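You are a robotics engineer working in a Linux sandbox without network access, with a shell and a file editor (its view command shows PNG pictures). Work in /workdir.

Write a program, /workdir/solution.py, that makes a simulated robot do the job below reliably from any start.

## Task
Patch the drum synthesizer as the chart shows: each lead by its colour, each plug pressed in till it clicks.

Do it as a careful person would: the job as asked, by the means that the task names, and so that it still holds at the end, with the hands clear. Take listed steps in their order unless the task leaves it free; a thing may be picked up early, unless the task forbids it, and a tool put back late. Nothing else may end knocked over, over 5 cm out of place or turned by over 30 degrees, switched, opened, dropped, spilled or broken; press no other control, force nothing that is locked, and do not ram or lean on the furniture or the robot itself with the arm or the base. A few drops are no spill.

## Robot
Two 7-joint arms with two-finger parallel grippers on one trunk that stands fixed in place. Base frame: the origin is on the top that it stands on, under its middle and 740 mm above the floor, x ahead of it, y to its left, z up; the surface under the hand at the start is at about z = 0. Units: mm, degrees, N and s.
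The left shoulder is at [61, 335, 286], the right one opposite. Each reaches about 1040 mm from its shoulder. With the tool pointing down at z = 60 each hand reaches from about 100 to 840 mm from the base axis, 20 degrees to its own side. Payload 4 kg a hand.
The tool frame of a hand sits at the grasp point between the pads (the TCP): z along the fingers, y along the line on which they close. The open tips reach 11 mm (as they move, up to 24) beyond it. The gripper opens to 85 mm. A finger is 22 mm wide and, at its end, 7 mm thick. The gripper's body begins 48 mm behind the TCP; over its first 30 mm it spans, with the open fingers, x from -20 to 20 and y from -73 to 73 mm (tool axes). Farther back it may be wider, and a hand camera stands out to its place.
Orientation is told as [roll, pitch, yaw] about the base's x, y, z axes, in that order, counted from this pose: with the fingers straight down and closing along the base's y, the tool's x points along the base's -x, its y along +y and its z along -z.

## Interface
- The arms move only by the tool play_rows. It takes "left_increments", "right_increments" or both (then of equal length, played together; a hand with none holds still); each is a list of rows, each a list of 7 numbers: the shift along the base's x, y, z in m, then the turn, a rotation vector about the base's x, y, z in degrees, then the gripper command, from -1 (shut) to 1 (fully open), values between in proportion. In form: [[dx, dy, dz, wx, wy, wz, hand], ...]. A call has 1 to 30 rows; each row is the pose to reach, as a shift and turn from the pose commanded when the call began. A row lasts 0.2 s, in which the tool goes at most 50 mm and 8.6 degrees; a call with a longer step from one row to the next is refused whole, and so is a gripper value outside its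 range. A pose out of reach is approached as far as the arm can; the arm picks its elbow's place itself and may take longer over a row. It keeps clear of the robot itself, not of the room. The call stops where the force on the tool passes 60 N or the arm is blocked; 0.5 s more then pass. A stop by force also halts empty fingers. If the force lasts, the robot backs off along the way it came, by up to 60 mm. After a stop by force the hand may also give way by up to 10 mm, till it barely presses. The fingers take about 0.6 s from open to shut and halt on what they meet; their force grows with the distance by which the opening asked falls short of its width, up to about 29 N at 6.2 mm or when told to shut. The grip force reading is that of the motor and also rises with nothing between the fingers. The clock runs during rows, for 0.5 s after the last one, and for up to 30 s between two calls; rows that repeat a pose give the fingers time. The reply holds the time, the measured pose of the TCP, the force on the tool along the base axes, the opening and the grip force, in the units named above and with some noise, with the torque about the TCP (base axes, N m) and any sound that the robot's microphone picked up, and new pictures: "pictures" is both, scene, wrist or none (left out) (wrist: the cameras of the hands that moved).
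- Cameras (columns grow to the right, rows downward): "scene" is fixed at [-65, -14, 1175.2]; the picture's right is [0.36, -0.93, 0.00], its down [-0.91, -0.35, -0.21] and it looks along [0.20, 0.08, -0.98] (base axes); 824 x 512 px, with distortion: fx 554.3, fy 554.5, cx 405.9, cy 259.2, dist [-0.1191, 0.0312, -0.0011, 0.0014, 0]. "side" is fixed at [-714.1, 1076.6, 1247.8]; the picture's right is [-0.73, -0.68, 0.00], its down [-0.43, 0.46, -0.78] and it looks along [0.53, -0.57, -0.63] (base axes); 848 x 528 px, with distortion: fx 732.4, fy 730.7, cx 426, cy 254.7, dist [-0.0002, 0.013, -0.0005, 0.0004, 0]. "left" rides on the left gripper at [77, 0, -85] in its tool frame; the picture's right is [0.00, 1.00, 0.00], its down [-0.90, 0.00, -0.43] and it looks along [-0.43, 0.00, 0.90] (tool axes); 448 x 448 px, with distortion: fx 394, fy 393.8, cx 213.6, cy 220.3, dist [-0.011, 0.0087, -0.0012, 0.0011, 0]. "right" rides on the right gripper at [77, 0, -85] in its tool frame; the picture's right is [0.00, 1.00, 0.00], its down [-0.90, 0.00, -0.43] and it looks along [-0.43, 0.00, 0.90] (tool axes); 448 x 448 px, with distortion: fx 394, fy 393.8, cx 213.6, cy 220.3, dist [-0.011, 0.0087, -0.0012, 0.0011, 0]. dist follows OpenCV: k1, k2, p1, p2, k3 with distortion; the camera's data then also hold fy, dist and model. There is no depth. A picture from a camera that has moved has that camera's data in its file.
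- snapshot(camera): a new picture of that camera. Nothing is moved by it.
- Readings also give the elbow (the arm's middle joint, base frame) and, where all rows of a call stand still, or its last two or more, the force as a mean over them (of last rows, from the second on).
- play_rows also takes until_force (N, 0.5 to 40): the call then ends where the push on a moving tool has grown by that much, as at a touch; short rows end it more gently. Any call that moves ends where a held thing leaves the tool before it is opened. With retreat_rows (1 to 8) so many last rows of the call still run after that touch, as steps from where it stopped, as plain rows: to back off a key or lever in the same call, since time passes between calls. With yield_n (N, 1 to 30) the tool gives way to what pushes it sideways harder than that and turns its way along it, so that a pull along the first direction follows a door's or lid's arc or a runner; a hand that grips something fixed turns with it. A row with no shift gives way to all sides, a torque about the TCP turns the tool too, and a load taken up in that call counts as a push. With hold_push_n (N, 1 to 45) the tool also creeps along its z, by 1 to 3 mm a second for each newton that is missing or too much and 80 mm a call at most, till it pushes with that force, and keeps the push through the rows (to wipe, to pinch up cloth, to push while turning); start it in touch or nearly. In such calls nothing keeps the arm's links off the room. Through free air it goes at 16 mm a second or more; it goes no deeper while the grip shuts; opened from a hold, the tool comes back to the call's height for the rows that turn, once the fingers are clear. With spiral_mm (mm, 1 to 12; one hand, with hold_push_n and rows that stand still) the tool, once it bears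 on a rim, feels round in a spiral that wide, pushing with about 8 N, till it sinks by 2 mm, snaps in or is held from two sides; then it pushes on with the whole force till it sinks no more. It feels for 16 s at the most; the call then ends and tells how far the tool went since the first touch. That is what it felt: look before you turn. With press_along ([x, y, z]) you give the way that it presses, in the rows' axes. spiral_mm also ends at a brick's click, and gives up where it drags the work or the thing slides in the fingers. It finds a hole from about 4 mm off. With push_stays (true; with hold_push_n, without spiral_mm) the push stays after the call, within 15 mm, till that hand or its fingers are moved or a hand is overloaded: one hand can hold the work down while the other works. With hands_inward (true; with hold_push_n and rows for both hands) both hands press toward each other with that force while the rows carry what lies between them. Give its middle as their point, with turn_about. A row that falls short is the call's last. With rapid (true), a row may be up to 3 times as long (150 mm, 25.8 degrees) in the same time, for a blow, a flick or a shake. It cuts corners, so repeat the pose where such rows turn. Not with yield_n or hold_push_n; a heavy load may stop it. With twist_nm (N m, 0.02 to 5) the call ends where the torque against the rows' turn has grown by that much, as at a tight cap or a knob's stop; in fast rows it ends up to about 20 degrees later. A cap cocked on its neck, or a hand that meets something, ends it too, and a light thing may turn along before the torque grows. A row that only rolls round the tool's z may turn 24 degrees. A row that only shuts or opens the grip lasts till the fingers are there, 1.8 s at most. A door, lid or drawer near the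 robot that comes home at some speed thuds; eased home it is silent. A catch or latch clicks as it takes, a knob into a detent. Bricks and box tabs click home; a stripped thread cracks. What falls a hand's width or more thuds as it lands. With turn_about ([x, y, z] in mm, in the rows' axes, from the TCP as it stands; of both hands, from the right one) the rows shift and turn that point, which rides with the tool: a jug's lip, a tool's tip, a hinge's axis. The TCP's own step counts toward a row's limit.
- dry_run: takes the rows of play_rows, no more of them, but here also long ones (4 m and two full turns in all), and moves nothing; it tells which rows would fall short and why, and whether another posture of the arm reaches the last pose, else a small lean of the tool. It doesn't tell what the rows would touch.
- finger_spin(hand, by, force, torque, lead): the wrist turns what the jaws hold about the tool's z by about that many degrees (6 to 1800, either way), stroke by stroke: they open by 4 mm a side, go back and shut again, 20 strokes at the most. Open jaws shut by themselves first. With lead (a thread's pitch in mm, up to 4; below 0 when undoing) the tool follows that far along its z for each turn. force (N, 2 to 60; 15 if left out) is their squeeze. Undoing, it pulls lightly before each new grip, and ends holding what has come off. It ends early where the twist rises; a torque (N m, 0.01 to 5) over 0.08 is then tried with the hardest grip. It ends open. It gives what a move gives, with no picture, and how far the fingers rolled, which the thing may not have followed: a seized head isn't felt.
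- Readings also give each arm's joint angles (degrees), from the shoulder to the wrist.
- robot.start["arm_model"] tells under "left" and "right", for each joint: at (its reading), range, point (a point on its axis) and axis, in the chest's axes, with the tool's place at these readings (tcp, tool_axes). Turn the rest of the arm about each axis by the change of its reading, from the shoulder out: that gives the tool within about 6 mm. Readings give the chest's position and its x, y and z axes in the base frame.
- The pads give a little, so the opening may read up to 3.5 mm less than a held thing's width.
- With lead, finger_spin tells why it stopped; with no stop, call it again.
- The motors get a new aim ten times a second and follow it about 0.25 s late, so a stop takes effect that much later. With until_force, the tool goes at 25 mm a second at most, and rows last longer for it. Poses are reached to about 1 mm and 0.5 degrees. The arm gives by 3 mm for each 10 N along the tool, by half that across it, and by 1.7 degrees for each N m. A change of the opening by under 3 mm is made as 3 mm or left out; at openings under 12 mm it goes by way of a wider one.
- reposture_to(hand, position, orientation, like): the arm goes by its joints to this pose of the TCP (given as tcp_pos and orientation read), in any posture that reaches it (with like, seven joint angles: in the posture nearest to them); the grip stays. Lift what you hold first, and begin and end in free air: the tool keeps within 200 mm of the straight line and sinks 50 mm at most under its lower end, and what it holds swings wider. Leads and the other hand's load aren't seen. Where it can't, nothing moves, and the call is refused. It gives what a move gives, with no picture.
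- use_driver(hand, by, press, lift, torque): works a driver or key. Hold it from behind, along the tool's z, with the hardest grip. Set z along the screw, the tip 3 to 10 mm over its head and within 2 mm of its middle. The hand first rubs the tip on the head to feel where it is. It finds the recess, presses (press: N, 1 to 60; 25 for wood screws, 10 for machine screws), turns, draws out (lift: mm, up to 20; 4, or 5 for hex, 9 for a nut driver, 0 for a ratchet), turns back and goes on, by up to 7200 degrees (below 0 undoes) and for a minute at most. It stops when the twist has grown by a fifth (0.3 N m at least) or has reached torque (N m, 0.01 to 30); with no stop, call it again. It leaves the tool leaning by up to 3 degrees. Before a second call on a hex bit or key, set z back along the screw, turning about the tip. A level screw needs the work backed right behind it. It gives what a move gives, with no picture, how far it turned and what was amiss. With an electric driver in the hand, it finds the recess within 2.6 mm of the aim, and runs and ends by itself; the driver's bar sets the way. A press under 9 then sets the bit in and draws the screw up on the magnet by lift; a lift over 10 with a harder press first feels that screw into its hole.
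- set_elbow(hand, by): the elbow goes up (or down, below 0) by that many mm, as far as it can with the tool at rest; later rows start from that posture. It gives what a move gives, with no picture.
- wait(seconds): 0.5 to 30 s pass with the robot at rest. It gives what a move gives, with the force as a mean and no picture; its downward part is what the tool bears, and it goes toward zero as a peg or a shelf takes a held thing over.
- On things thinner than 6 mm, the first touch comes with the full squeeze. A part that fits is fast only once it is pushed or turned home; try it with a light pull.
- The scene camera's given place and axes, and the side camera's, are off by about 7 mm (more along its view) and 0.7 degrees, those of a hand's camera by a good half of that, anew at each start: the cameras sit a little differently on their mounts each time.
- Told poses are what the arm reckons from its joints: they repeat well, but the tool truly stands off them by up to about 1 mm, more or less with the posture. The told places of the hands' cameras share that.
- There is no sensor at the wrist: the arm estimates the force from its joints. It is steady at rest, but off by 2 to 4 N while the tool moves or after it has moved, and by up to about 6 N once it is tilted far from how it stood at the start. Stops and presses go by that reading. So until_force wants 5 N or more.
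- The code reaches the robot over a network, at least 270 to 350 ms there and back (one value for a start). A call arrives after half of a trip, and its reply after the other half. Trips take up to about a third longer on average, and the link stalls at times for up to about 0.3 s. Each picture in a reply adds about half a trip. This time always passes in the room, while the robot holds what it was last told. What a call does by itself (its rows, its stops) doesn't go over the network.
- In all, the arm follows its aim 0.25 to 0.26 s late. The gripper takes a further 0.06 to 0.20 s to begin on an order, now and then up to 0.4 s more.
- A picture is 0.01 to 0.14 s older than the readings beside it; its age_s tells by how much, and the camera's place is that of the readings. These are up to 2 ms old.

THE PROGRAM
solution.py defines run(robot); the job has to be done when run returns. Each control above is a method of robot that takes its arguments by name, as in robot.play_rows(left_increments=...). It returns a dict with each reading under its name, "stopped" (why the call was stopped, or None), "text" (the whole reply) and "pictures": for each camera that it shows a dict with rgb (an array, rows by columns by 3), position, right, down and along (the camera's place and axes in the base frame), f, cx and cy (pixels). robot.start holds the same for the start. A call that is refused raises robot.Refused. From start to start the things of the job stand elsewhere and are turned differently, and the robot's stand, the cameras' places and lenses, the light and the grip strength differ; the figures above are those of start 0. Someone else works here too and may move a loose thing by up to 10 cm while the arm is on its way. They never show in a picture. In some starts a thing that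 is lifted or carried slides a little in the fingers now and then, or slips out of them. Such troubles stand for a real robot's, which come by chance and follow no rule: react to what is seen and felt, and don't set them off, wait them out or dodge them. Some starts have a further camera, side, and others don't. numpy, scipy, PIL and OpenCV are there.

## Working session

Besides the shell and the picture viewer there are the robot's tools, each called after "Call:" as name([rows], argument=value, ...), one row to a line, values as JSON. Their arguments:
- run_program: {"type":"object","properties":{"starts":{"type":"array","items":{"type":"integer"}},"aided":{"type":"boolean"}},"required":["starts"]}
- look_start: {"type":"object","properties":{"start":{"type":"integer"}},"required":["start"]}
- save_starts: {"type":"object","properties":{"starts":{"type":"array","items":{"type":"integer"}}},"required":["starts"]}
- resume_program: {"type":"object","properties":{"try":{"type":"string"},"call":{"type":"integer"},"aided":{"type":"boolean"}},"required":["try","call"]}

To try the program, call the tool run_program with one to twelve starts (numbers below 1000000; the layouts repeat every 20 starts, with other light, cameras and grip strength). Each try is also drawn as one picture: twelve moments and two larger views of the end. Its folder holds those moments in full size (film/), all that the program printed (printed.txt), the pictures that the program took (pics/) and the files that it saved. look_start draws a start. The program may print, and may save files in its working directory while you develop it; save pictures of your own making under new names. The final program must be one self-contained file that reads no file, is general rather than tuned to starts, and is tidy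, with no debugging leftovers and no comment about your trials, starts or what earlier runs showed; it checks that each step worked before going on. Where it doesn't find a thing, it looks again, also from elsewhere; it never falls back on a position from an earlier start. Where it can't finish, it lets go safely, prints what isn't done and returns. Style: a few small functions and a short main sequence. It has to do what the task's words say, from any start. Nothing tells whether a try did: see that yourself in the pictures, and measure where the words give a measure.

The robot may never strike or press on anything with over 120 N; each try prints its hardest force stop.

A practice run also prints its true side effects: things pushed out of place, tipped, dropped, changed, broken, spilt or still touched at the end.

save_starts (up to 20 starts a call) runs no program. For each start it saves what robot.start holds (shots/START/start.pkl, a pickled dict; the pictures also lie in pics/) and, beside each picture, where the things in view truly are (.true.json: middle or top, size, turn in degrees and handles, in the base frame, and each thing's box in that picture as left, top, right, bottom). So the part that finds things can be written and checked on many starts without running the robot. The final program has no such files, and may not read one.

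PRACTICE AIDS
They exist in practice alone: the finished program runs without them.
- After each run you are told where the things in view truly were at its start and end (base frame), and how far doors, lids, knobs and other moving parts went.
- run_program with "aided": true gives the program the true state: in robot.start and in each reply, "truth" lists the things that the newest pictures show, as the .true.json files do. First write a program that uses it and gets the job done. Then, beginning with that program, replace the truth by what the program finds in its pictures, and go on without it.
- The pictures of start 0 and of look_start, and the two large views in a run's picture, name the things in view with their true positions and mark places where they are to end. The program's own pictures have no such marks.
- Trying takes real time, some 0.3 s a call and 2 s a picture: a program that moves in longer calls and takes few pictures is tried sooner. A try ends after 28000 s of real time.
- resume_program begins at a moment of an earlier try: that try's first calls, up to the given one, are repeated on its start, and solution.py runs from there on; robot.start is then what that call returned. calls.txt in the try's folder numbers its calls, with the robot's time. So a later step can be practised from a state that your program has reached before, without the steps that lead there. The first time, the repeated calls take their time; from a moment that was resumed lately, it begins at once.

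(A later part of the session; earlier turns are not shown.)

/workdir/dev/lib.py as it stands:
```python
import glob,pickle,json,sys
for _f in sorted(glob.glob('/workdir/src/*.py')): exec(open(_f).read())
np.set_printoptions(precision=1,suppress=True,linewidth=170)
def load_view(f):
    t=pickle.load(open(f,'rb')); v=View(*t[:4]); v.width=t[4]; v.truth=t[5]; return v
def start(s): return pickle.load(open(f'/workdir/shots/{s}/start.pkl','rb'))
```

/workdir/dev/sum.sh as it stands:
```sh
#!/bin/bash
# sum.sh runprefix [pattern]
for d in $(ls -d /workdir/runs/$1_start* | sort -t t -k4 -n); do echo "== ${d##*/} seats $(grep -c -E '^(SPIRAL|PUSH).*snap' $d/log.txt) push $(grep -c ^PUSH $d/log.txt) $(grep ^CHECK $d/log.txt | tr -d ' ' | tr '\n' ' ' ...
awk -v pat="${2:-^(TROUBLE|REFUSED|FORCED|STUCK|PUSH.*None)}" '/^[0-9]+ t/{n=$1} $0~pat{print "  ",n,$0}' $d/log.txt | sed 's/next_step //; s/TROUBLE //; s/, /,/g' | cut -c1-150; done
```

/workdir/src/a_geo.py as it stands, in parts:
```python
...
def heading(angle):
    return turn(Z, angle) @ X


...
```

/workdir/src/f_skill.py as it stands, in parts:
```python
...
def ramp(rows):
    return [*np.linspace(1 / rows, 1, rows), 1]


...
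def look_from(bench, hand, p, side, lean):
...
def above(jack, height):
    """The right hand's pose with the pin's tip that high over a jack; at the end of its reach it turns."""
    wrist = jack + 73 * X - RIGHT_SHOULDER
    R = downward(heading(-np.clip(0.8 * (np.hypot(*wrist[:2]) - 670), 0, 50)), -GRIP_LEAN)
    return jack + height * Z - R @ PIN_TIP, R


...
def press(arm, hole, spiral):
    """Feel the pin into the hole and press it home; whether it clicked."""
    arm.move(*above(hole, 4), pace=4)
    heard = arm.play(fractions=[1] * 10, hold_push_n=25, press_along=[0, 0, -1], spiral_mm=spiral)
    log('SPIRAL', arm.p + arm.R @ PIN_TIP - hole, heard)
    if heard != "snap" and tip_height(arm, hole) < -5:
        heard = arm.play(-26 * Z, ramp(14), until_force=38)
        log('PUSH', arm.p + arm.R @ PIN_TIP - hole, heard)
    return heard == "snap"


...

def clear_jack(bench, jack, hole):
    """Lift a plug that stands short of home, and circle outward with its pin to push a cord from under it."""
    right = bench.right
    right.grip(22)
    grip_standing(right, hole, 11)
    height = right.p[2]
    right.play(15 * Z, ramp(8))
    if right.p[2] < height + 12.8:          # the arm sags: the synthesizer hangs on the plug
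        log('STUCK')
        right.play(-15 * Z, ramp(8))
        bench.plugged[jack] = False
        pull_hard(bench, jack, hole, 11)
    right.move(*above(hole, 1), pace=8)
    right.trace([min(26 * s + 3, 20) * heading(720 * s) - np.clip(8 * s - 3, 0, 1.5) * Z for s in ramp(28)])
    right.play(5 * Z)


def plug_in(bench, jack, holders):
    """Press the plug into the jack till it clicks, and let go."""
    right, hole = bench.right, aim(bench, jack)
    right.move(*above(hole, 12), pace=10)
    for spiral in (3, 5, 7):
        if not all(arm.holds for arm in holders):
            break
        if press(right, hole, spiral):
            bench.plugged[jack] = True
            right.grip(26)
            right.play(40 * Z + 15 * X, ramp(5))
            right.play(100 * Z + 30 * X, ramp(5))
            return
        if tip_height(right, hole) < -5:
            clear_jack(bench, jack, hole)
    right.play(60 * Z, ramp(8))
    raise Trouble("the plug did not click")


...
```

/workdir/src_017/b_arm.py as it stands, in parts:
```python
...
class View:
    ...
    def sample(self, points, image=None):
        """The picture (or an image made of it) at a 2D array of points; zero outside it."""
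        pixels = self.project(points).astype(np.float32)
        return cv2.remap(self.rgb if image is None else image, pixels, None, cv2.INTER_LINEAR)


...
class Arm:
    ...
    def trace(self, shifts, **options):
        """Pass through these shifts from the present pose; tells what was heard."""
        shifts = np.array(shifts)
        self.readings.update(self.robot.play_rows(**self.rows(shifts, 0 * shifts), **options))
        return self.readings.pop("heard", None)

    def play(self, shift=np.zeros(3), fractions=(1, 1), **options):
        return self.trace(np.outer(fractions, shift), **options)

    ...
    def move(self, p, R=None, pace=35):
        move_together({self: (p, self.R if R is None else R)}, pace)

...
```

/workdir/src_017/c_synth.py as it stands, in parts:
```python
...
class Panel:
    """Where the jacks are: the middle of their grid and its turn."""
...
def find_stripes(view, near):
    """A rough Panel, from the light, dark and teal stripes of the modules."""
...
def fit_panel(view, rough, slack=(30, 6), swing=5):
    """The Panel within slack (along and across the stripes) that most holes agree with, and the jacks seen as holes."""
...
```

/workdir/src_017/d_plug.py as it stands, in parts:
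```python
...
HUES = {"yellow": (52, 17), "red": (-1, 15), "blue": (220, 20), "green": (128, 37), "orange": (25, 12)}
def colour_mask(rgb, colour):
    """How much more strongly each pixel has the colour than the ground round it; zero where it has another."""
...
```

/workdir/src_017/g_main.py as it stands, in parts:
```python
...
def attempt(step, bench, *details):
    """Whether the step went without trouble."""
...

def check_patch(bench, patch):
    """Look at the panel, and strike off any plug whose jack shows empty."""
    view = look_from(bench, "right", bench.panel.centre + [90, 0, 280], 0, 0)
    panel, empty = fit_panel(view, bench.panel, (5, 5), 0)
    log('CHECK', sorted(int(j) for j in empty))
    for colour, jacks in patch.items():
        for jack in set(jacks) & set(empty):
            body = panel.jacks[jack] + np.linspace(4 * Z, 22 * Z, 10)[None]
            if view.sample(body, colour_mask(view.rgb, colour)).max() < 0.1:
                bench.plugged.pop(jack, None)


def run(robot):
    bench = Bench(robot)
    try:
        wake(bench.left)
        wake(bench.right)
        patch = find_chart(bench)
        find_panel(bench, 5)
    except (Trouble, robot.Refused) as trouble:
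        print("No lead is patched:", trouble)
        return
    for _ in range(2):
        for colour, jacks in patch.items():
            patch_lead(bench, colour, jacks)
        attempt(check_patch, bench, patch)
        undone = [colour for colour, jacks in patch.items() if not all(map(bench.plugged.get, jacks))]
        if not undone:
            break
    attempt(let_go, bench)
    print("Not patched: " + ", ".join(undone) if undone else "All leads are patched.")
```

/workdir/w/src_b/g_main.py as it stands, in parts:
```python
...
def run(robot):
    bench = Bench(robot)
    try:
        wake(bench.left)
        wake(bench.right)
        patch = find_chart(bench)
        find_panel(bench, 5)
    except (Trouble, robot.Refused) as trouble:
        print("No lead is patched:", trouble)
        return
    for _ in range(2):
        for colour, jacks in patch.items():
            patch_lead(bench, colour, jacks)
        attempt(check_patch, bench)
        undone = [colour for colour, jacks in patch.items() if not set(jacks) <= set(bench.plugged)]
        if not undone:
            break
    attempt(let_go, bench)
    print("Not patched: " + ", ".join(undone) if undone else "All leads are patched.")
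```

```bash
cd /workdir && cat > dev/evalcheck.py <<'E'
exec(open('/workdir/dev/lib.py').read())
import re,os
def log(*a): pass
for d in sorted(glob.glob('/workdir/runs/01[3-8]_start*')):
    L=open(d+'/log.txt').read().split('\n')
    for i,l in enumerate(L):
        if l.startswith('CHECK'):
            n=int(L[i-1].split()[0]); f=d+'/v%03d.pkl'%n
            if not os.path.exists(f): break
            v=load_view(f)
            c=v.tcp-[90,0,280]
            rough=find_stripes(v,v.tcp-70*X); rough=Panel(c,rough.yaw)
            p,_=fit_panel(v,rough,(5,5),4)
            p,holes=fit_panel(v,p,(5,5),0)
            leads=sum(colour_mask(v.rgb,c) for c in HUES)
            val={j:round(float(v.sample(p.jacks[j]+np.linspace(0*Z,22*Z,12)[None],leads).max()),2) for j in range(12)}
            full=[val[j] for j in range(12) if j not in (4,11)]
            print(d.split('/')[-1],[int(j) for j in holes],'empty',val[4],val[11],'filled min',min(full), {int(j):val[j] for j in holes if j not in (4,11)})
            break
E
python3 dev/evalcheck.py
```

```text
013_start10 [3, 4, 6, 11] empty 0.0 0.0 filled min 0.0 {3: 0.0, 6: 0.0}
013_start11 [4, 11] empty 0.0 0.47 filled min 0.19 {}
013_start14 [0, 4, 5, 7, 11] empty 0.0 0.0 filled min 0.0 {0: 0.0, 5: 0.0, 7: 0.0}
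013_start15 [1, 3, 4, 6, 8, 11] empty 0.0 0.0 filled min 0.0 {1: 0.0, 3: 0.0, 6: 0.04, 8: 0.02}
013_start2 [4, 11] empty 0.0 0.0 filled min 0.15 {}
013_start5 [4, 11] empty 0.0 0.0 filled min 0.18 {}
013_start6 [4, 11] empty 0.0 0.0 filled min 0.22 {}
013_start7 [1, 4, 11] empty 0.0 0.42 filled min 0.23 {1: 0.52}
013_start9 [4, 11] empty 0.0 0.0 filled min 0.17 {}
014_start10 [4, 11] empty 0.0 0.41 filled min 0.22 {}
014_start1001 [4, 11] empty 0.0 0.42 filled min 0.13 {}
014_start14 [4, 11] empty 0.0 0.0 filled min 0.17 {}
014_start15 [4, 11] empty 0.0 0.0 filled min 0.21 {}
014_start312 [1, 4, 11] empty 0.0 0.0 filled min 0.19 {1: 0.4}
014_start413 [4, 11] empty 0.0 0.0 filled min 0.2 {}
014_start516 [4, 11] empty 0.0 0.0 filled min 0.2 {}
014_start617 [4, 11] empty 0.0 0.0 filled min 0.28 {}
014_start718 [4] empty 0.0 0.44 filled min 0.23 {}
014_start819 [4, 11] empty 0.0 0.0 filled min 0.18 {}
014_start900 [4, 7, 11] empty 0.0 0.41 filled min 0.25 {7: 0.52}
017_start10008 [4, 11] empty 0.0 0.43 filled min 0.21 {}
017_start1002 [4, 11] empty 0.0 0.0 filled min 0.15 {}
017_start1312 [4, 11] empty 0.0 0.57 filled min 0.2 {}
017_start2003 [4, 11] empty 0.0 0.46 filled min 0.2 {}
017_start3004 [4, 11] empty 0.0 0.43 filled min 0.14 {}
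017_start4005 [4, 11] empty 0.0 0.0 filled min 0.17 {}
017_start5006 [4, 11] empty 0.0 0.42 filled min 0.15 {}
017_start6007 [1, 4, 11] empty 0.0 0.28 filled min 0.28 {1: 0.48}
017_start7009 [4, 9, 11] empty 0.0 0.46 filled min 0.17 {9: 0.4}
017_start8 [4, 11] empty 0.03 0.0 filled min 0.16 {}
017_start8011 [4, 11] empty 0.0 0.47 filled min 0.15 {}
017_start9014 [4, 11] empty 0.0 0.0 filled min 0.18 {}
018_start25 [4, 9, 11] empty 0.0 0.43 filled min 0.23 {9: 0.47}
018_start26 [1, 4, 11] empty 0.01 0.41 filled min 0.18 {1: 0.36}
018_start42 [4, 8, 11] empty 0.46 0.01 filled min 0.04 {8: 0.04}
018_start43 [4, 7, 10, 11] empty 0.0 0.0 filled min 0.0 {7: 0.0, 10: 0.0}
018_start45 [4, 11] empty 0.0 0.0 filled min 0.2 {}
018_start46 [1, 4, 11] empty 0.0 0.31 filled min 0.21 {1: 0.52}
018_start63 [4, 7, 10, 11] empty 0.0 0.0 filled min 0.0 {7: 0.0, 10: 0.0}
018_start64 [4, 11] empty 0.0 0.0 filled min 0.2 {}
```

```bash
cd /workdir && cat dev/ed.py && cp -r src src_018 && python3 - <<'E'
import re
def sub(f,a,b):
    s=open(f).read(); assert s.count(a)==1,(f,a,s.count(a)); open(f,'w').write(s.replace(a,b))
F='src/f_skill.py'; G='src/g_main.py'
sub(F,'''        heard = arm.play(-26 * Z, ramp(14), until_force=38)
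''','''        aimed = arm.p - 26 * Z
        heard = arm.play(aimed - arm.p, ramp(14), until_force=38)
        if not arm.readings["stopped"]:         # the commanded pose is still down there
            log('UNSTOPPED')
            arm.play((arm.p - aimed)[2] * Z)
''')
sub(F,'''    right.play(15 * Z, ramp(8))
    if right.p[2] < height + 12.8:''','''    if right.play(15 * Z, ramp(8)) == "pop":    # it was home after all
        return
    if right.p[2] < height + 12.8:''')
sub(F,'''    right.move(*above(hole, 12), pace=10)
    for spiral in (3, 5, 7):
        if not all''','''    for spiral in (3, 5, 7):
        right.move(*above(hole, 12), pace=10)
        if not all''')
sub(F,'''            clear_jack(bench, jack, hole)
    right.play(60 * Z, ramp(8))''','''            clear_jack(bench, jack, hole)
        right.play(12 * Z)
    right.play(50 * Z, ramp(8))''')
sub(F,'''    right.trace([min(26 * s + 3, 20) * heading(720 * s) - np.clip(8 * s - 3, 0, 1.5) * Z for s in ramp(28)])
    right.play(5 * Z)
''','''    right.trace([min(26 * s + 3, 20) * heading(720 * s) - np.clip(8 * s - 3, 0, 1.5) * Z for s in ramp(28)])
''')
s=open(G).read()
a=s.index('def check_patch'); b=s.index('def run')
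s=s[:a]+'''def empty_jacks(bench, view):
    """The jacks that show a hole, with no plug or cord before it."""
    panel, holes = fit_panel(view, bench.panel, (5, 5), 0)
    leads = sum(colour_mask(view.rgb, colour) for colour in HUES)
    bodies = panel.jacks[:, None] + np.linspace(0 * Z, 22 * Z, 12)
    log('CHECK', sorted(int(j) for j in holes), view.sample(bodies, leads).max(1) * 100)
    return set(holes) & set(np.flatnonzero(view.sample(bodies, leads).max(1) < 0.08))


def check_patch(bench):
    """Strike off any plug whose jack shows empty from two places."""
    missing = set(bench.plugged)
    for place in ([90, 0, 280], [130, -70, 260]):
        if missing:
            missing &= empty_jacks(bench, look_from(bench, "right", bench.panel.centre + place, 0, 0))
    for jack in missing:
        del bench.plugged[jack]


'''+s[b:]
s=s.replace('attempt(check_patch, bench, patch)','attempt(check_patch, bench)')
open(G,'w').write(s)
E
sed -i 's/\$(grep ^CHECK \$d\/log.txt | tr -d/$(grep ^CHECK $d\/log.txt | sed "s\/].*\/]\/" | tr -d/; s/TROUBLE|REFUSED|FORCED|STUCK/TROUBLE|REFUSED|FORCED|STUCK|UNSTOPPED/' dev/sum.sh; dev/build.sh; sed -n '/^def press/,/^def pull_out/p' src/f_skill.py
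```

```text
def sub(f,a,b,n=1):
    f='/workdir/src/'+f; s=open(f).read(); assert a in s,(f,a); open(f,'w').write(s.replace(a,b,n))
def between(f,a,b,new):
    f='/workdir/src/'+f; s=open(f).read(); i=s.index(a); j=s.index(b,i); open(f,'w').write(s[:i]+new+s[j:])
def press(arm, hole, spiral):
    """Feel the pin into the hole and press it home; whether it clicked."""
    arm.move(*above(hole, 4), pace=4)
    heard = arm.play(fractions=[1] * 10, hold_push_n=25, press_along=[0, 0, -1], spiral_mm=spiral)
    log('SPIRAL', arm.p + arm.R @ PIN_TIP - hole, heard)
    if heard != "snap" and tip_height(arm, hole) < -5:
        aimed = arm.p - 26 * Z
        heard = arm.play(aimed - arm.p, ramp(14), until_force=38)
        if not arm.readings["stopped"]:         # the commanded pose is still down there
            log('UNSTOPPED')
            arm.play((arm.p - aimed)[2] * Z)
        log('PUSH', arm.p + arm.R @ PIN_TIP - hole, heard)
    return heard == "snap"


def grip_standing(arm, hole, depth):
    """Shut the open hand on a plug that stands that deep in its jack."""
    arm.move(*above(hole, -depth), pace=8)
    arm.grip(0)
    if not 10 < arm.width < 14:
        arm.grip(26)
        raise Trouble("the right hand missed the standing plug")


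def pull_hard(bench, jack, hole, depth):
    """Pull a plug out of its jack with the right hand, while the left holds the synthesizer down."""
    left, right, panel = bench.left, bench.right, bench.panel
    spot = panel.centre + panel.R @ [45, min(JACKS[jack][1] + 1.5 * PITCH, 150), 12]
    R = downward(panel.R @ heading(65), -35)
    right.grip(22)
    park(left)
    left.grip(0)
    left.travel(spot - 250 * R[:, 2], R)
    left.move(spot - (FINGERTIP + 40) * R[:, 2])
    left.move(spot - FINGERTIP * R[:, 2], pace=12)
    grip_standing(right, hole, depth)
    left.play(fractions=[1] * 12, hold_push_n=40, press_along=[0, 0, -1], push_stays=True)
    right.play(45 * Z, ramp(20))
    left.play(50 * Z, ramp(6))
    if not right.holds:
        raise Trouble("the plug did not come out")
    del bench.plugged[jack]
    park(left)


def clear_jack(bench, jack, hole):
    """Lift a plug that stands short of home, and circle outward with its pin to push a cord from under it."""
    right = bench.right
    right.grip(22)
    grip_standing(right, hole, 11)
    height = right.p[2]
    if right.play(15 * Z, ramp(8)) == "pop":    # it was home after all
        return
    if right.p[2] < height + 12.8:          # the arm sags: the synthesizer hangs on the plug
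        log('STUCK')
        right.play(-15 * Z, ramp(8))
        bench.plugged[jack] = False
        pull_hard(bench, jack, hole, 11)
    right.move(*above(hole, 1), pace=8)
    right.trace([min(26 * s + 3, 20) * heading(720 * s) - np.clip(8 * s - 3, 0, 1.5) * Z for s in ramp(28)])


def plug_in(bench, jack, holders):
    """Press the plug into the jack till it clicks, and let go."""
    right, hole = bench.right, aim(bench, jack)
    for spiral in (3, 5, 7):
        right.move(*above(hole, 12), pace=10)
        if not all(arm.holds for arm in holders):
            break
        if press(right, hole, spiral):
            bench.plugged[jack] = True
            right.grip(26)
            right.play(40 * Z + 15 * X, ramp(5))
            right.play(100 * Z + 30 * X, ramp(5))
            return
        if tip_height(right, hole) < -5:
            clear_jack(bench, jack, hole)
        right.play(12 * Z)
    right.play(50 * Z, ramp(8))
    raise Trouble("the plug did not click")


def pull_out(bench, jack):
```

```bash
cd /workdir && grep -h -B3 -A4 -E 'F\[-?[0-9]+, -1[0-9], 3[0-9]\].*heard: snap$' runs/01[47]*/log.txt | sed 's/ q\[[^]]*\]//g; s/attempt\///; s/next_step\///; s/plug_in\///; s/stopped in.*/STOP/' | cut -c1-120 | tail -28
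```

```text
173 t362 move r p[218.1, 237.2, 99.5] F[-2, -1, 1] w12.1
174 t366 next_step/plug_in r p[220.1, 237.6, 85.5] F[-2, -1, 0] w12.1 STOP
SPIRAL [1.4, -0.1, -9.2] None
175 t370 next_step/plug_in r p[220.5, 237.8, 79.4] F[-4, -13, 33] w12.1 heard: snap
PUSH [1.6, 0.1, -15.3] snap
176 t373 grip r p[220.5, 237.6, 79.2] F[-2, -1, 1] w26.4
177 t375 next_step/plug_in r p[235.2, 237.4, 99.5] F[-2, 1, -1] w26.4
178 t377 next_step/plug_in r p[265.2, 237.9, 199.5] F[-1, 0, 0] w26.4
--
363 t786 move r p[209.4, 184.8, 98.7] F[-1, 0, 3] w12.1
364 t790 next_step/plug_in r p[211.5, 185.7, 83.3] F[0, 0, 2] w12.1 STOP
SPIRAL [1.3, 0.0, -11.4] None
365 t794 next_step/plug_in r p[211.8, 185.7, 77.4] F[-2, -12, 34] w12.1 heard: snap
PUSH [1.4, -0.1, -17.2] snap
366 t796 grip r p[212.0, 185.6, 78.0] F[-1, -1, 4] w26.0
367 t798 next_step/plug_in r p[226.0, 185.6, 99.3] F[-2, -1, -1] w26.4
368 t800 next_step/plug_in r p[256.4, 185.7, 199.7] F[-2, -1, 0] w26.4
--
261 t559 press/press/move r p[248.6, 260.0, 98.7] F[0, 1, 0] w11.5
262 t563 press/press r p[248.9, 260.7, 87.6] F[0, 0, 1] w11.5 STOP
SPIRAL [-1.2, 0.2, -7.0] None
263 t567 press/press r p[250.1, 260.2, 80.8] F[1, -12, 31] w11.5 heard: snap
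PUSH [0.1, -0.2, -13.8] snap
264 t569 grip r p[250.1, 260.1, 80.7] F[2, 0, 1] w25.5
265 t571 plug_in r p[263.8, 260.5, 101.9] F[0, -2, 0] w25.5
266 t573 plug_in r p[293.1, 260.8, 202.2] F[1, -1, 0] w25.5
```

Call:
run_program(starts=[105,122,101,107,130,113,115,116,117,118,119,120])

```text
start 105: the program ran to its end; ended at 987 s after 460 calls; force stops 0; side effects: none; picture: runs/019_start105/film.png
truly, at the start (base frame, mm): yellow patch lead middle [273.0, -210.0, 3.0]; yellow patch plug middle [253.0, -106.0, 6.0], turned 9.0 degrees; yellow patch plug middle [293.0, -106.0, 6.0], turned 2.0 degrees; red patch lead middle [124.0, -203.0, 3.0]; red patch plug middle [112.0, -99.0, 6.0], turned 4.0 degrees; red patch plug middle [152.0, -102.0, 6.0], turned -2.0 degrees; blue patch lead middle [185.0, 559.0, 4.0]; blue patch plug middle [233.0, 466.0, 6.0], turned -153.0 degrees; blue patch plug middle [195.0, 455.0, 6.0], turned -178.0 degrees; green patch lead middle [151.0, 509.0, 3.0]; green patch plug middle [132.0, 405.0, 6.0], turned 159.0 degrees; green patch plug middle [95.0, 422.0, 6.0], turned 158.0 degrees; orange patch lead middle [205.0, -210.0, 3.0]; orange patch plug middle [185.0, -106.0, 6.0], turned 8.0 degrees; orange patch plug middle [225.0, -106.0, 6.0], turned 2.0 degrees; grey brush tray middle [465.0, -265.0, 11.0], turned -90.0 degrees
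truly, at the end (base frame, mm): yellow patch lead middle [142.0, 220.0, 62.0]; yellow patch plug middle [198.0, 296.0, 61.0], turned -48.0 degrees; yellow patch plug middle [159.0, 185.0, 61.0], turned -87.0 degrees; red patch lead middle [159.0, 168.0, 75.0]; red patch plug middle [150.0, 292.0, 61.0], turned 6.0 degrees; red patch plug middle [215.0, 81.0, 61.0], turned -89.0 degrees; blue patch lead middle [139.0, 158.0, 76.0]; blue patch plug middle [167.0, 77.0, 61.0], turned -99.0 degrees; blue patch plug middle [202.0, 242.0, 61.0], turned 13.0 degrees; green patch lead middle [137.0, 172.0, 85.0]; green patch plug middle [210.0, 134.0, 61.0], turned -109.0 degrees; green patch plug middle [154.0, 238.0, 61.0], turned 52.0 degrees; orange patch lead middle [186.0, 82.0, 91.0]; orange patch plug middle [163.0, 131.0, 61.0], turned 3.0 degrees; orange patch plug middle [219.0, 27.0, 61.0], turned -88.0 degrees; patch chart middle [484.0, 394.0, 133.0], turned -87.0 degrees
All leads are patched.

start 122: the program ran to its end; ended at 999 s after 461 calls; force stops 0; side effects: none; picture: runs/019_start122/film.png
truly, at the start (base frame, mm): yellow patch lead middle [334.0, -207.0, 3.0]; yellow patch plug middle [309.0, -104.0, 6.0], turned 3.0 degrees; yellow patch plug middle [349.0, -104.0, 6.0], turned 2.0 degrees; red patch lead middle [171.0, -209.0, 3.0]; red patch plug middle [162.0, -105.0, 6.0], turned 2.0 degrees; red patch plug middle [202.0, -109.0, 6.0], turned -4.0 degrees; blue patch lead middle [225.0, 561.0, 3.0]; blue patch plug middle [260.0, 463.0, 6.0], turned -164.0 degrees; blue patch plug middle [221.0, 457.0, 6.0], turned -169.0 degrees; green patch lead middle [155.0, 542.0, 3.0]; green patch plug middle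 [184.0, 442.0, 6.0], turned -167.0 degrees; green patch plug middle [144.0, 438.0, 6.0], turned -172.0 degrees; orange patch lead middle [269.0, -199.0, 3.0]; orange patch plug middle [237.0, -100.0, 6.0], turned 27.0 degrees; orange patch plug middle [276.0, -93.0, 6.0], turned 12.0 degrees; patch chart middle [506.0, 400.0, 133.0], turned -95.0 degrees
truly, at the end (base frame, mm): yellow patch lead middle [181.0, 263.0, 70.0]; yellow patch plug middle [187.0, 196.0, 61.0], turned -87.0 degrees; yellow patch plug middle [249.0, 297.0, 61.0], turned 10.0 degrees; red patch lead middle [180.0, 180.0, 75.0]; red patch plug middle [202.0, 303.0, 61.0], turned 1.0 degrees; red patch plug middle [220.0, 83.0, 61.0], turned -92.0 degrees; blue patch lead middle [163.0, 174.0, 84.0]; blue patch plug middle [172.0, 89.0, 61.0], turned -99.0 degrees; blue patch plug middle [242.0, 243.0, 61.0], turned 17.0 degrees; green patch lead middle [175.0, 164.0, 74.0]; green patch plug middle [194.0, 250.0, 61.0], turned -3.0 degrees; green patch plug middle [227.0, 136.0, 61.0], turned -86.0 degrees; orange patch lead middle [192.0, 92.0, 87.0]; orange patch plug middle [180.0, 143.0, 61.0], turned -1.0 degrees; orange patch plug middle [213.0, 29.0, 61.0], turned -92.0 degrees; patch chart middle [506.0, 400.0, 133.0], turned -95.0 degrees
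All leads are patched.

start 101: the program ran to its end; ended at 952 s after 451 calls; force stops 0; side effects: none; picture: runs/019_start101/film.png
truly, at the start (base frame, mm): yellow patch lead middle [323.0, -310.0, 3.0]; yellow patch plug middle [303.0, -207.0, 6.0], turned 9.0 degrees; yellow patch plug middle [343.0, -207.0, 6.0], turned 2.0 degrees; red patch lead middle [187.0, -309.0, 3.0]; red patch plug middle [167.0, -206.0, 6.0], turned 8.0 degrees; red patch plug middle [207.0, -206.0, 6.0], turned 2.0 degrees; blue patch lead middle [243.0, 447.0, 3.0]; blue patch plug middle [267.0, 345.0, 6.0], turned -171.0 degrees; blue patch plug middle [227.0, 343.0, 6.0], turned -176.0 degrees; green patch lead middle [157.0, 453.0, 3.0]; green patch plug middle [185.0, 353.0, 6.0], turned -168.0 degrees; green patch plug middle [146.0, 349.0, 6.0], turned -173.0 degrees; orange patch lead middle [255.0, -310.0, 3.0]; orange patch plug middle [235.0, -207.0, 6.0], turned 8.0 degrees; orange patch plug middle [275.0, -207.0, 6.0], turned 2.0 degrees; grey brush tray middle [515.0, -365.0, 11.0], turned -90.0 degrees
truly, at the end (base frame, mm): yellow patch lead middle [150.0, 104.0, 71.0]; red patch lead middle [174.0, 42.0, 80.0]; red patch plug middle [248.0, -34.0, 61.0], turned -90.0 degrees; blue patch lead middle [156.0, 30.0, 85.0]; blue patch plug middle [201.0, -46.0, 61.0], turned -96.0 degrees; blue patch plug middle [207.0, 123.0, 61.0], turned 19.0 degrees; green patch lead middle [151.0, 42.0, 94.0]; green patch plug middle [234.0, 18.0, 61.0], turned -88.0 degrees; green patch plug middle [161.0, 111.0, 61.0], turned 19.0 degrees; orange patch lead middle [217.0, -38.0, 91.0]; orange patch plug middle [188.0, 6.0, 61.0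], turned 8.0 degrees; orange patch plug middle [262.0, -86.0, 61.0], turned -90.0 degrees; patch chart middle [510.0, 294.0, 133.0], turned -89.0 degrees; grey brush tray middle [515.0, -365.0, 11.0], turned -90.0 degrees
All leads are patched.

start 107: the program ran to its end; ended at 988 s after 453 calls; force stops 0; side effects: none; picture: runs/019_start107/film.png
truly, at the start (base frame, mm): yellow patch lead middle [360.0, -272.0, 3.0]; yellow patch plug middle [310.0, -180.0, 6.0], turned 26.0 degrees; yellow patch plug middle [347.0, -168.0, 6.0], turned 20.0 degrees; red patch lead middle [187.0, -309.0, 3.0]; red patch plug middle [167.0, -206.0, 6.0], turned 8.0 degrees; red patch plug middle [207.0, -206.0, 6.0], turned 2.0 degrees; blue patch lead middle [243.0, 464.0, 3.0]; blue patch plug middle [273.0, 364.0, 6.0], turned -167.0 degrees; blue patch plug middle [233.0, 360.0, 6.0], turned -172.0 degrees; green patch lead middle [150.0, 418.0, 3.0]; green patch plug middle [196.0, 325.0, 6.0], turned -157.0 degrees; green patch plug middle [158.0, 314.0, 6.0], turned -162.0 degrees; orange patch lead middle [255.0, -310.0, 3.0]; orange patch plug middle [235.0, -207.0, 6.0], turned 8.0 degrees; orange patch plug middle [275.0, -207.0, 6.0], turned 2.0 degrees; patch chart middle [538.0, 308.0, 133.0], turned -95.0 degrees
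truly, at the end (base frame, mm): yellow patch lead middle [166.0, 124.0, 71.0]; yellow patch plug middle [203.0, 202.0, 61.0], turned 6.0 degrees; yellow patch plug middle [199.0, 84.0, 61.0], turned -86.0 degrees; red patch lead middle [197.0, 67.0, 89.0]; red patch plug middle [159.0, 184.0, 61.0], turned 5.0 degrees; red patch plug middle [284.0, 1.0, 61.0], turned -91.0 degrees; blue patch lead middle [184.0, 53.0, 91.0]; blue patch plug middle [240.0, -17.0, 61.0], turned -99.0 degrees; blue patch plug middle [224.0, 152.0, 61.0], turned 14.0 degrees; green patch lead middle [177.0, 65.0, 101.0]; green patch plug middle [264.0, 51.0, 61.0], turned -87.0 degrees; green patch plug middle [179.0, 134.0, 61.0], turned 12.0 degrees; orange patch lead middle [231.0, -19.0, 87.0]; orange patch plug middle [219.0, 34.0, 61.0], turned 4.0 degrees; orange patch plug middle [304.0, -49.0, 61.0], turned -91.0 degrees; patch chart middle [538.0, 308.0, 133.0], turned -95.0 degrees
All leads are patched.

start 130: the program ran to its end; ended at 976 s after 454 calls; force stops 0; side effects: none; picture: runs/019_start130/film.png
truly, at the start (base frame, mm): yellow patch lead middle [323.0, -310.0, 3.0]; yellow patch plug middle [303.0, -207.0, 6.0], turned 9.0 degrees; yellow patch plug middle [343.0, -207.0, 6.0], turned 2.0 degrees; red patch lead middle [187.0, -309.0, 3.0]; red patch plug middle [167.0, -206.0, 6.0], turned 8.0 degrees; red patch plug middle [207.0, -206.0, 6.0], turned 2.0 degrees; blue patch lead middle [248.0, 454.0, 3.0]; blue patch plug middle [279.0, 355.0, 6.0], turned -159.0 degrees; blue patch plug middle [240.0, 349.0, 6.0], turned -169.0 degrees; green patch lead middle [189.0, 418.0, 3.0]; green patch plug middle [181.0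, 313.0, 6.0], turned 167.0 degrees; green patch plug middle [143.0, 326.0, 6.0], turned 164.0 degrees; orange patch lead middle [255.0, -310.0, 3.0]; orange patch plug middle [235.0, -207.0, 6.0], turned 8.0 degrees; orange patch plug middle [275.0, -207.0, 6.0], turned 2.0 degrees; patch chart middle [548.0, 276.0, 133.0], turned -80.0 degrees
truly, at the end (base frame, mm): yellow patch lead middle [229.0, 132.0, 68.0]; yellow patch plug middle [306.0, 166.0, 61.0], turned 2.0 degrees; yellow patch plug middle [220.0, 85.0, 61.0], turned -88.0 degrees; red patch lead middle [213.0, 68.0, 76.0]; red patch plug middle [262.0, 185.0, 61.0], turned 1.0 degrees; red patch plug middle [222.0, -33.0, 61.0], turned -89.0 degrees; blue patch lead middle [192.0, 65.0, 82.0]; blue patch plug middle [178.0, -14.0, 61.0], turned -100.0 degrees; blue patch plug middle [285.0, 116.0, 61.0], turned 18.0 degrees; green patch lead middle [188.0, 69.0, 92.0]; green patch plug middle [241.0, 135.0, 61.0], turned -171.0 degrees; green patch plug middle [243.0, 17.0, 61.0], turned 95.0 degrees; orange patch lead middle [198.0, -30.0, 86.0]; orange patch plug middle [199.0, 36.0, 61.0], turned 3.0 degrees; orange patch plug middle [201.0, -83.0, 61.0], turned -91.0 degrees; patch chart middle [548.0, 276.0, 133.0], turned -80.0 degrees
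All leads are patched.

start 113: the program ran to its end; ended at 57 s after 21 calls; force stops 0; side effects: none; picture: runs/019_start113/film.png
truly, at the start (base frame, mm): yellow patch lead middle [323.0, -292.0, 3.0]; yellow patch plug middle [309.0, -188.0, 6.0], turned 5.0 degrees; yellow patch plug middle [349.0, -190.0, 6.0], turned -1.0 degrees; red patch lead middle [170.0, -296.0, 3.0]; red patch plug middle [162.0, -191.0, 6.0], turned 1.0 degrees; red patch plug middle [202.0, -196.0, 6.0], turned -5.0 degrees; blue patch lead middle [252.0, 492.0, 3.0]; blue patch plug middle [257.0, 388.0, 6.0], turned 179.0 degrees; blue patch plug middle [218.0, 393.0, 6.0], turned 174.0 degrees; green patch lead middle [161.0, 461.0, 3.0]; green patch plug middle [181.0, 358.0, 6.0], turned -173.0 degrees; green patch plug middle [141.0, 358.0, 6.0], turned -178.0 degrees; orange patch lead middle [248.0, -306.0, 3.0]; orange patch plug middle [234.0, -202.0, 6.0], turned 5.0 degrees; orange patch plug middle [274.0, -204.0, 6.0], turned -1.0 degrees; grey brush tray middle [515.0, -365.0, 11.0], turned -90.0 degrees
truly, at the end (base frame, mm): yellow patch lead middle [323.0, -292.0, 3.0]; yellow patch plug middle [309.0, -188.0, 6.0], turned 5.0 degrees; yellow patch plug middle [349.0, -190.0, 6.0], turned -1.0 degrees; red patch lead middle [170.0, -296.0, 3.0]; red patch plug middle [162.0, -191.0, 6.0], turned 1.0 degrees; red patch plug middle [202.0, -196.0, 6.0], turned -5.0 degrees; blue patch lead middle [252.0, 492.0, 3.0]; blue patch plug middle [257.0, 388.0, 6.0], turned 179.0 degrees; blue patch plug middle [218.0, 393.0, 6.0], turned 174.0 degrees; green patch lead middle [161.0, 461.0, 3.0]; green patch plug middle [181.0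, 358.0, 6.0], turned -173.0 degrees; green patch plug middle [141.0, 358.0, 6.0], turned -178.0 degrees; orange patch lead middle [248.0, -306.0, 3.0]; orange patch plug middle [234.0, -202.0, 6.0], turned 5.0 degrees; orange patch plug middle [274.0, -204.0, 6.0], turned -1.0 degrees; drum synthesizer middle [263.0, 59.0, 32.0], turned -98.0 degrees
No lead is patched: the synthesizer was not found

start 115: the program ran to its end; ended at 1010 s after 460 calls; force stops 1, the hardest at 60 N; side effects: none; picture: runs/019_start115/film.png
truly, at the start (base frame, mm): yellow patch lead middle [323.0, -310.0, 3.0]; yellow patch plug middle [303.0, -207.0, 6.0], turned 9.0 degrees; yellow patch plug middle [343.0, -207.0, 6.0], turned 2.0 degrees; red patch lead middle [187.0, -319.0, 3.0]; red patch plug middle [165.0, -216.0, 6.0], turned 9.0 degrees; red patch plug middle [205.0, -216.0, 6.0], turned 3.0 degrees; blue patch lead middle [209.0, 466.0, 3.0]; blue patch plug middle [258.0, 373.0, 6.0], turned -158.0 degrees; blue patch plug middle [220.0, 361.0, 6.0], turned -161.0 degrees; green patch lead middle [167.0, 461.0, 3.0]; green patch plug middle [181.0, 356.0, 6.0], turned 178.0 degrees; green patch plug middle [141.0, 360.0, 6.0], turned 177.0 degrees; orange patch lead middle [255.0, -310.0, 3.0]; orange patch plug middle [235.0, -207.0, 6.0], turned 8.0 degrees; orange patch plug middle [275.0, -207.0, 6.0], turned 2.0 degrees; patch chart middle [551.0, 272.0, 133.0], turned -94.0 degrees
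truly, at the end (base frame, mm): yellow patch lead middle [184.0, 129.0, 75.0]; yellow patch plug middle [250.0, 187.0, 61.0], turned 2.0 degrees; yellow patch plug middle [198.0, 81.0, 61.0], turned -90.0 degrees; red patch lead middle [186.0, 68.0, 102.0]; blue patch lead middle [174.0, 58.0, 102.0]; blue patch plug middle [194.0, -27.0, 61.0], turned -91.0 degrees; blue patch plug middle [248.0, 133.0, 61.0], turned 9.0 degrees; green patch lead middle [189.0, 63.0, 118.0]; green patch plug middle [200.0, 135.0, 61.0], turned 149.0 degrees; green patch plug middle [243.0, 25.0, 61.0], turned 124.0 degrees; orange patch lead middle [167.0, -38.0, 118.0]; orange patch plug middle [240.0, -83.0, 61.0], turned -100.0 degrees; orange patch plug middle [196.0, 27.0, 61.0], turned 6.0 degrees; patch chart middle [551.0, 272.0, 133.0], turned -94.0 degrees; grey brush tray middle [515.0, -365.0, 11.0], turned -90.0 degrees
All leads are patched.

start 116: the program ran to its end; ended at 941 s after 453 calls; force stops 0; side effects: none; picture: runs/019_start116/film.png
truly, at the start (base frame, mm): yellow patch lead middle [322.0, -321.0, 3.0]; yellow patch plug middle [306.0, -217.0, 6.0], turned 5.0 degrees; yellow patch plug middle [346.0, -219.0, 6.0], turned 0.0 degrees; red patch lead middle [186.0, -309.0, 3.0]; red patch plug middle [167.0, -206.0, 6.0], turned 8.0 degrees; red patch plug middle [207.0, -206.0, 6.0], turned 2.0 degrees; blue patch lead middle [282.0, 459.0, 3.0]; blue patch plug middle [279.0, 354.0, 6.0], turned 175.0 degrees; blue patch plug middle [240.0, 363.0, 6.0], turned 170.0 degrees; green patch lead middle [194.0, 416.0, 3.0]; green patch plug middle [192.0, 312.0, 6.0], turned 175.0 degrees; green patch plug middle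 [153.0, 320.0, 6.0], turned 170.0 degrees; orange patch lead middle [253.0, -294.0, 3.0]; orange patch plug middle [234.0, -190.0, 6.0], turned 7.0 degrees; orange patch plug middle [274.0, -191.0, 6.0], turned 1.0 degrees; patch chart middle [513.0, 323.0, 133.0], turned -95.0 degrees
truly, at the end (base frame, mm): yellow patch lead middle [198.0, 154.0, 70.0]; yellow patch plug middle [260.0, 216.0, 61.0], turned 3.0 degrees; yellow patch plug middle [209.0, 110.0, 61.0], turned -87.0 degrees; red patch lead middle [202.0, 94.0, 77.0]; red patch plug middle [213.0, 217.0, 61.0], turned 3.0 degrees; red patch plug middle [253.0, 0.0, 61.0], turned -92.0 degrees; blue patch lead middle [185.0, 87.0, 93.0]; blue patch plug middle [205.0, 2.0, 61.0], turned -102.0 degrees; blue patch plug middle [259.0, 162.0, 61.0], turned 15.0 degrees; green patch lead middle [212.0, 87.0, 91.0]; green patch plug middle [211.0, 164.0, 61.0], turned 11.0 degrees; green patch plug middle [255.0, 54.0, 61.0], turned -88.0 degrees; orange patch lead middle [178.0, -12.0, 111.0]; orange patch plug middle [251.0, -54.0, 61.0], turned -91.0 degrees; orange patch plug middle [207.0, 56.0, 61.0], turned 7.0 degrees; patch chart middle [513.0, 323.0, 133.0], turned -95.0 degrees
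All leads are patched.

start 117: the program ran to its end; ended at 1020 s after 475 calls; force stops 1, the hardest at 60 N; side effects: none; picture: runs/019_start117/film.png
truly, at the start (base frame, mm): yellow patch lead middle [317.0, -321.0, 3.0]; yellow patch plug middle [307.0, -215.0, 6.0], turned -2.0 degrees; yellow patch plug middle [347.0, -220.0, 6.0], turned -5.0 degrees; red patch lead middle [187.0, -307.0, 3.0]; red patch plug middle [165.0, -204.0, 6.0], turned 11.0 degrees; red patch plug middle [205.0, -203.0, 6.0], turned 4.0 degrees; blue patch lead middle [246.0, 493.0, 3.0]; blue patch plug middle [256.0, 389.0, 6.0], turned -178.0 degrees; blue patch plug middle [217.0, 393.0, 6.0], turned 177.0 degrees; green patch lead middle [144.0, 422.0, 3.0]; green patch plug middle [183.0, 325.0, 6.0], turned -162.0 degrees; green patch plug middle [144.0, 317.0, 6.0], turned -167.0 degrees; orange patch lead middle [253.0, -310.0, 3.0]; orange patch plug middle [235.0, -207.0, 6.0], turned 7.0 degrees; orange patch plug middle [275.0, -207.0, 6.0], turned 2.0 degrees; grey brush tray middle [515.0, -365.0, 11.0], turned -90.0 degrees
truly, at the end (base frame, mm): yellow patch lead middle [156.0, 121.0, 72.0]; yellow patch plug middle [198.0, 199.0, 61.0], turned 2.0 degrees; yellow patch plug middle [189.0, 81.0, 61.0], turned -95.0 degrees; red patch lead middle [182.0, 62.0, 91.0]; red patch plug middle [270.0, -4.0, 62.0], turned -85.0 degrees; red patch plug middle [152.0, 183.0, 61.0], turned 14.0 degrees; blue patch lead middle [178.0, 61.0, 80.0]; blue patch plug middle [225.0, -21.0, 61.0], turned -90.0 degrees; blue patch plug middle [216.0, 148.0, 61.0], turned 11.0 degrees; green patch lead middle [171.0, 64.0, 101.0];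 green patch plug middle [253.0, 46.0, 61.0], turned -84.0 degrees; green patch plug middle [171.0, 132.0, 61.0], turned 15.0 degrees; orange patch lead middle [229.0, -2.0, 85.0]; orange patch plug middle [207.0, 30.0, 61.0], turned 2.0 degrees; orange patch plug middle [289.0, -55.0, 61.0], turned -90.0 degrees; patch chart middle [545.0, 288.0, 133.0], turned -81.0 degrees
All leads are patched.

start 118: the program ran to its end; ended at 972 s after 469 calls; force stops 0; side effects: none; picture: runs/019_start118/film.png
truly, at the start (base frame, mm): yellow patch lead middle [323.0, -310.0, 3.0]; yellow patch plug middle [303.0, -207.0, 6.0], turned 8.0 degrees; yellow patch plug middle [343.0, -207.0, 6.0], turned 2.0 degrees; red patch lead middle [175.0, -303.0, 3.0]; red patch plug middle [161.0, -200.0, 6.0], turned 7.0 degrees; red patch plug middle [200.0, -201.0, 6.0], turned 0.0 degrees; blue patch lead middle [302.0, 457.0, 3.0]; blue patch plug middle [280.0, 355.0, 6.0], turned 164.0 degrees; blue patch plug middle [243.0, 371.0, 6.0], turned 159.0 degrees; green patch lead middle [184.0, 437.0, 3.0]; green patch plug middle [204.0, 334.0, 6.0], turned -173.0 degrees; green patch plug middle [164.0, 334.0, 6.0], turned -178.0 degrees; orange patch lead middle [242.0, -294.0, 3.0]; orange patch plug middle [231.0, -190.0, 6.0], turned 0.0 degrees; orange patch plug middle [271.0, -194.0, 6.0], turned -4.0 degrees; grey brush tray middle [515.0, -365.0, 11.0], turned -90.0 degrees
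truly, at the end (base frame, mm): yellow patch lead middle [149.0, 110.0, 74.0]; yellow patch plug middle [194.0, 51.0, 61.0], turned -87.0 degrees; yellow patch plug middle [199.0, 169.0, 61.0], turned 7.0 degrees; red patch lead middle [191.0, 32.0, 89.0]; red patch plug middle [154.0, 151.0, 61.0], turned 6.0 degrees; red patch plug middle [279.0, -32.0, 61.0], turned -91.0 degrees; blue patch lead middle [180.0, 25.0, 91.0]; blue patch plug middle [234.0, -50.0, 61.0], turned -104.0 degrees; green patch lead middle [171.0, 31.0, 100.0]; green patch plug middle [258.0, 18.0, 61.0], turned -89.0 degrees; green patch plug middle [174.0, 101.0, 61.0], turned 19.0 degrees; orange patch lead middle [270.0, -35.0, 81.0]; orange patch plug middle [214.0, 1.0, 61.0], turned 13.0 degrees; orange patch plug middle [299.0, -82.0, 61.0], turned -91.0 degrees; patch chart middle [558.0, 290.0, 133.0], turned -87.0 degrees; grey brush tray middle [515.0, -365.0, 11.0], turned -90.0 degrees
All leads are patched.

start 119: the program ran to its end; ended at 961 s after 455 calls; force stops 0; side effects: none; picture: runs/019_start119/film.png
truly, at the start (base frame, mm): yellow patch lead middle [324.0, -260.0, 3.0]; yellow patch plug middle [303.0, -157.0, 6.0], turned 7.0 degrees; yellow patch plug middle [343.0, -157.0, 6.0], turned 2.0 degrees; red patch lead middle [189.0, -255.0, 3.0]; red patch plug middle [163.0, -153.0, 6.0], turned 11.0 degrees; red patch plug middle [203.0, -151.0, 6.0], turned 5.0 degrees; blue patch lead middle [235.0, 510.0, 3.0]; blue patch plug middle [276.0, 414.0, 6.0], turned -160.0 degrees; blue patch plug middle [238.0, 405.0, 6.0], turned -166.0 degrees; green patch lead middle [140.0, 491.0, 3.0]; green patch plug middle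 [184.0, 396.0, 6.0], turned -158.0 degrees; green patch plug middle [146.0, 386.0, 6.0], turned -163.0 degrees; orange patch lead middle [256.0, -247.0, 3.0]; orange patch plug middle [233.0, -144.0, 6.0], turned 11.0 degrees; orange patch plug middle [272.0, -143.0, 6.0], turned 5.0 degrees; patch chart middle [522.0, 340.0, 133.0], turned -80.0 degrees
truly, at the end (base frame, mm): yellow patch lead middle [185.0, 202.0, 76.0]; yellow patch plug middle [196.0, 132.0, 61.0], turned -87.0 degrees; yellow patch plug middle [262.0, 230.0, 61.0], turned 4.0 degrees; red patch lead middle [186.0, 117.0, 87.0]; red patch plug middle [225.0, 18.0, 61.0], turned -92.0 degrees; red patch plug middle [214.0, 238.0, 61.0], turned 9.0 degrees; blue patch lead middle [170.0, 109.0, 92.0]; blue patch plug middle [178.0, 25.0, 61.0], turned -99.0 degrees; blue patch plug middle [252.0, 177.0, 61.0], turned 19.0 degrees; green patch lead middle [168.0, 114.0, 94.0]; green patch plug middle [234.0, 71.0, 61.0], turned -91.0 degrees; green patch plug middle [205.0, 185.0, 61.0], turned 19.0 degrees; orange patch lead middle [201.0, 18.0, 88.0]; orange patch plug middle [187.0, 79.0, 61.0], turned 8.0 degrees; orange patch plug middle [217.0, -36.0, 61.0], turned -94.0 degrees; patch chart middle [522.0, 340.0, 133.0], turned -80.0 degrees
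All leads are patched.

start 120: the program ran to its end; ended at 1089 s after 504 calls; force stops 0; side effects: none; picture: runs/019_start120/film.png
truly, at the start (base frame, mm): yellow patch lead middle [351.0, -323.0, 3.0]; yellow patch plug middle [308.0, -228.0, 6.0], turned 21.0 degrees; yellow patch plug middle [347.0, -219.0, 6.0], turned 16.0 degrees; red patch lead middle [186.0, -303.0, 3.0]; red patch plug middle [164.0, -200.0, 6.0], turned 10.0 degrees; red patch plug middle [204.0, -199.0, 6.0], turned 4.0 degrees; blue patch lead middle [259.0, 496.0, 3.0]; blue patch plug middle [280.0, 393.0, 6.0], turned -172.0 degrees; blue patch plug middle [240.0, 393.0, 6.0], turned -177.0 degrees; green patch lead middle [163.0, 448.0, 3.0]; green patch plug middle [185.0, 346.0, 6.0], turned -172.0 degrees; green patch plug middle [145.0, 345.0, 6.0], turned -177.0 degrees; orange patch lead middle [256.0, -309.0, 3.0]; orange patch plug middle [232.0, -207.0, 6.0], turned 10.0 degrees; orange patch plug middle [272.0, -205.0, 6.0], turned 4.0 degrees; patch chart middle [528.0, 327.0, 133.0], turned -91.0 degrees
truly, at the end (base frame, mm): yellow patch lead middle [142.0, 131.0, 73.0]; yellow patch plug middle [176.0, 65.0, 61.0], turned -86.0 degrees; red patch lead middle [170.0, 49.0, 79.0]; red patch plug middle [154.0, 171.0, 61.0], turned 3.0 degrees; red patch plug middle [244.0, -31.0, 61.0], turned -90.0 degrees; blue patch lead middle [156.0, 41.0, 93.0]; blue patch plug middle [197.0, -41.0, 61.0], turned -99.0 degrees; blue patch plug middle [212.0, 128.0, 61.0], turned 18.0 degrees; green patch lead middle [164.0, 44.0, 85.0]; green patch plug middle [233.0, 21.0, 61.0], turned -84.0 degrees; green patch plug middle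 [165.0, 118.0, 61.0], turned 26.0 degrees; orange patch lead middle [227.0, -23.0, 83.0]; orange patch plug middle [186.0, 12.0, 62.0], turned 6.0 degrees; orange patch plug middle [255.0, -84.0, 61.0], turned -91.0 degrees; patch chart middle [528.0, 327.0, 133.0], turned -91.0 degrees; grey brush tray middle [515.0, -365.0, 11.0], turned -90.0 degrees
All leads are patched.
```

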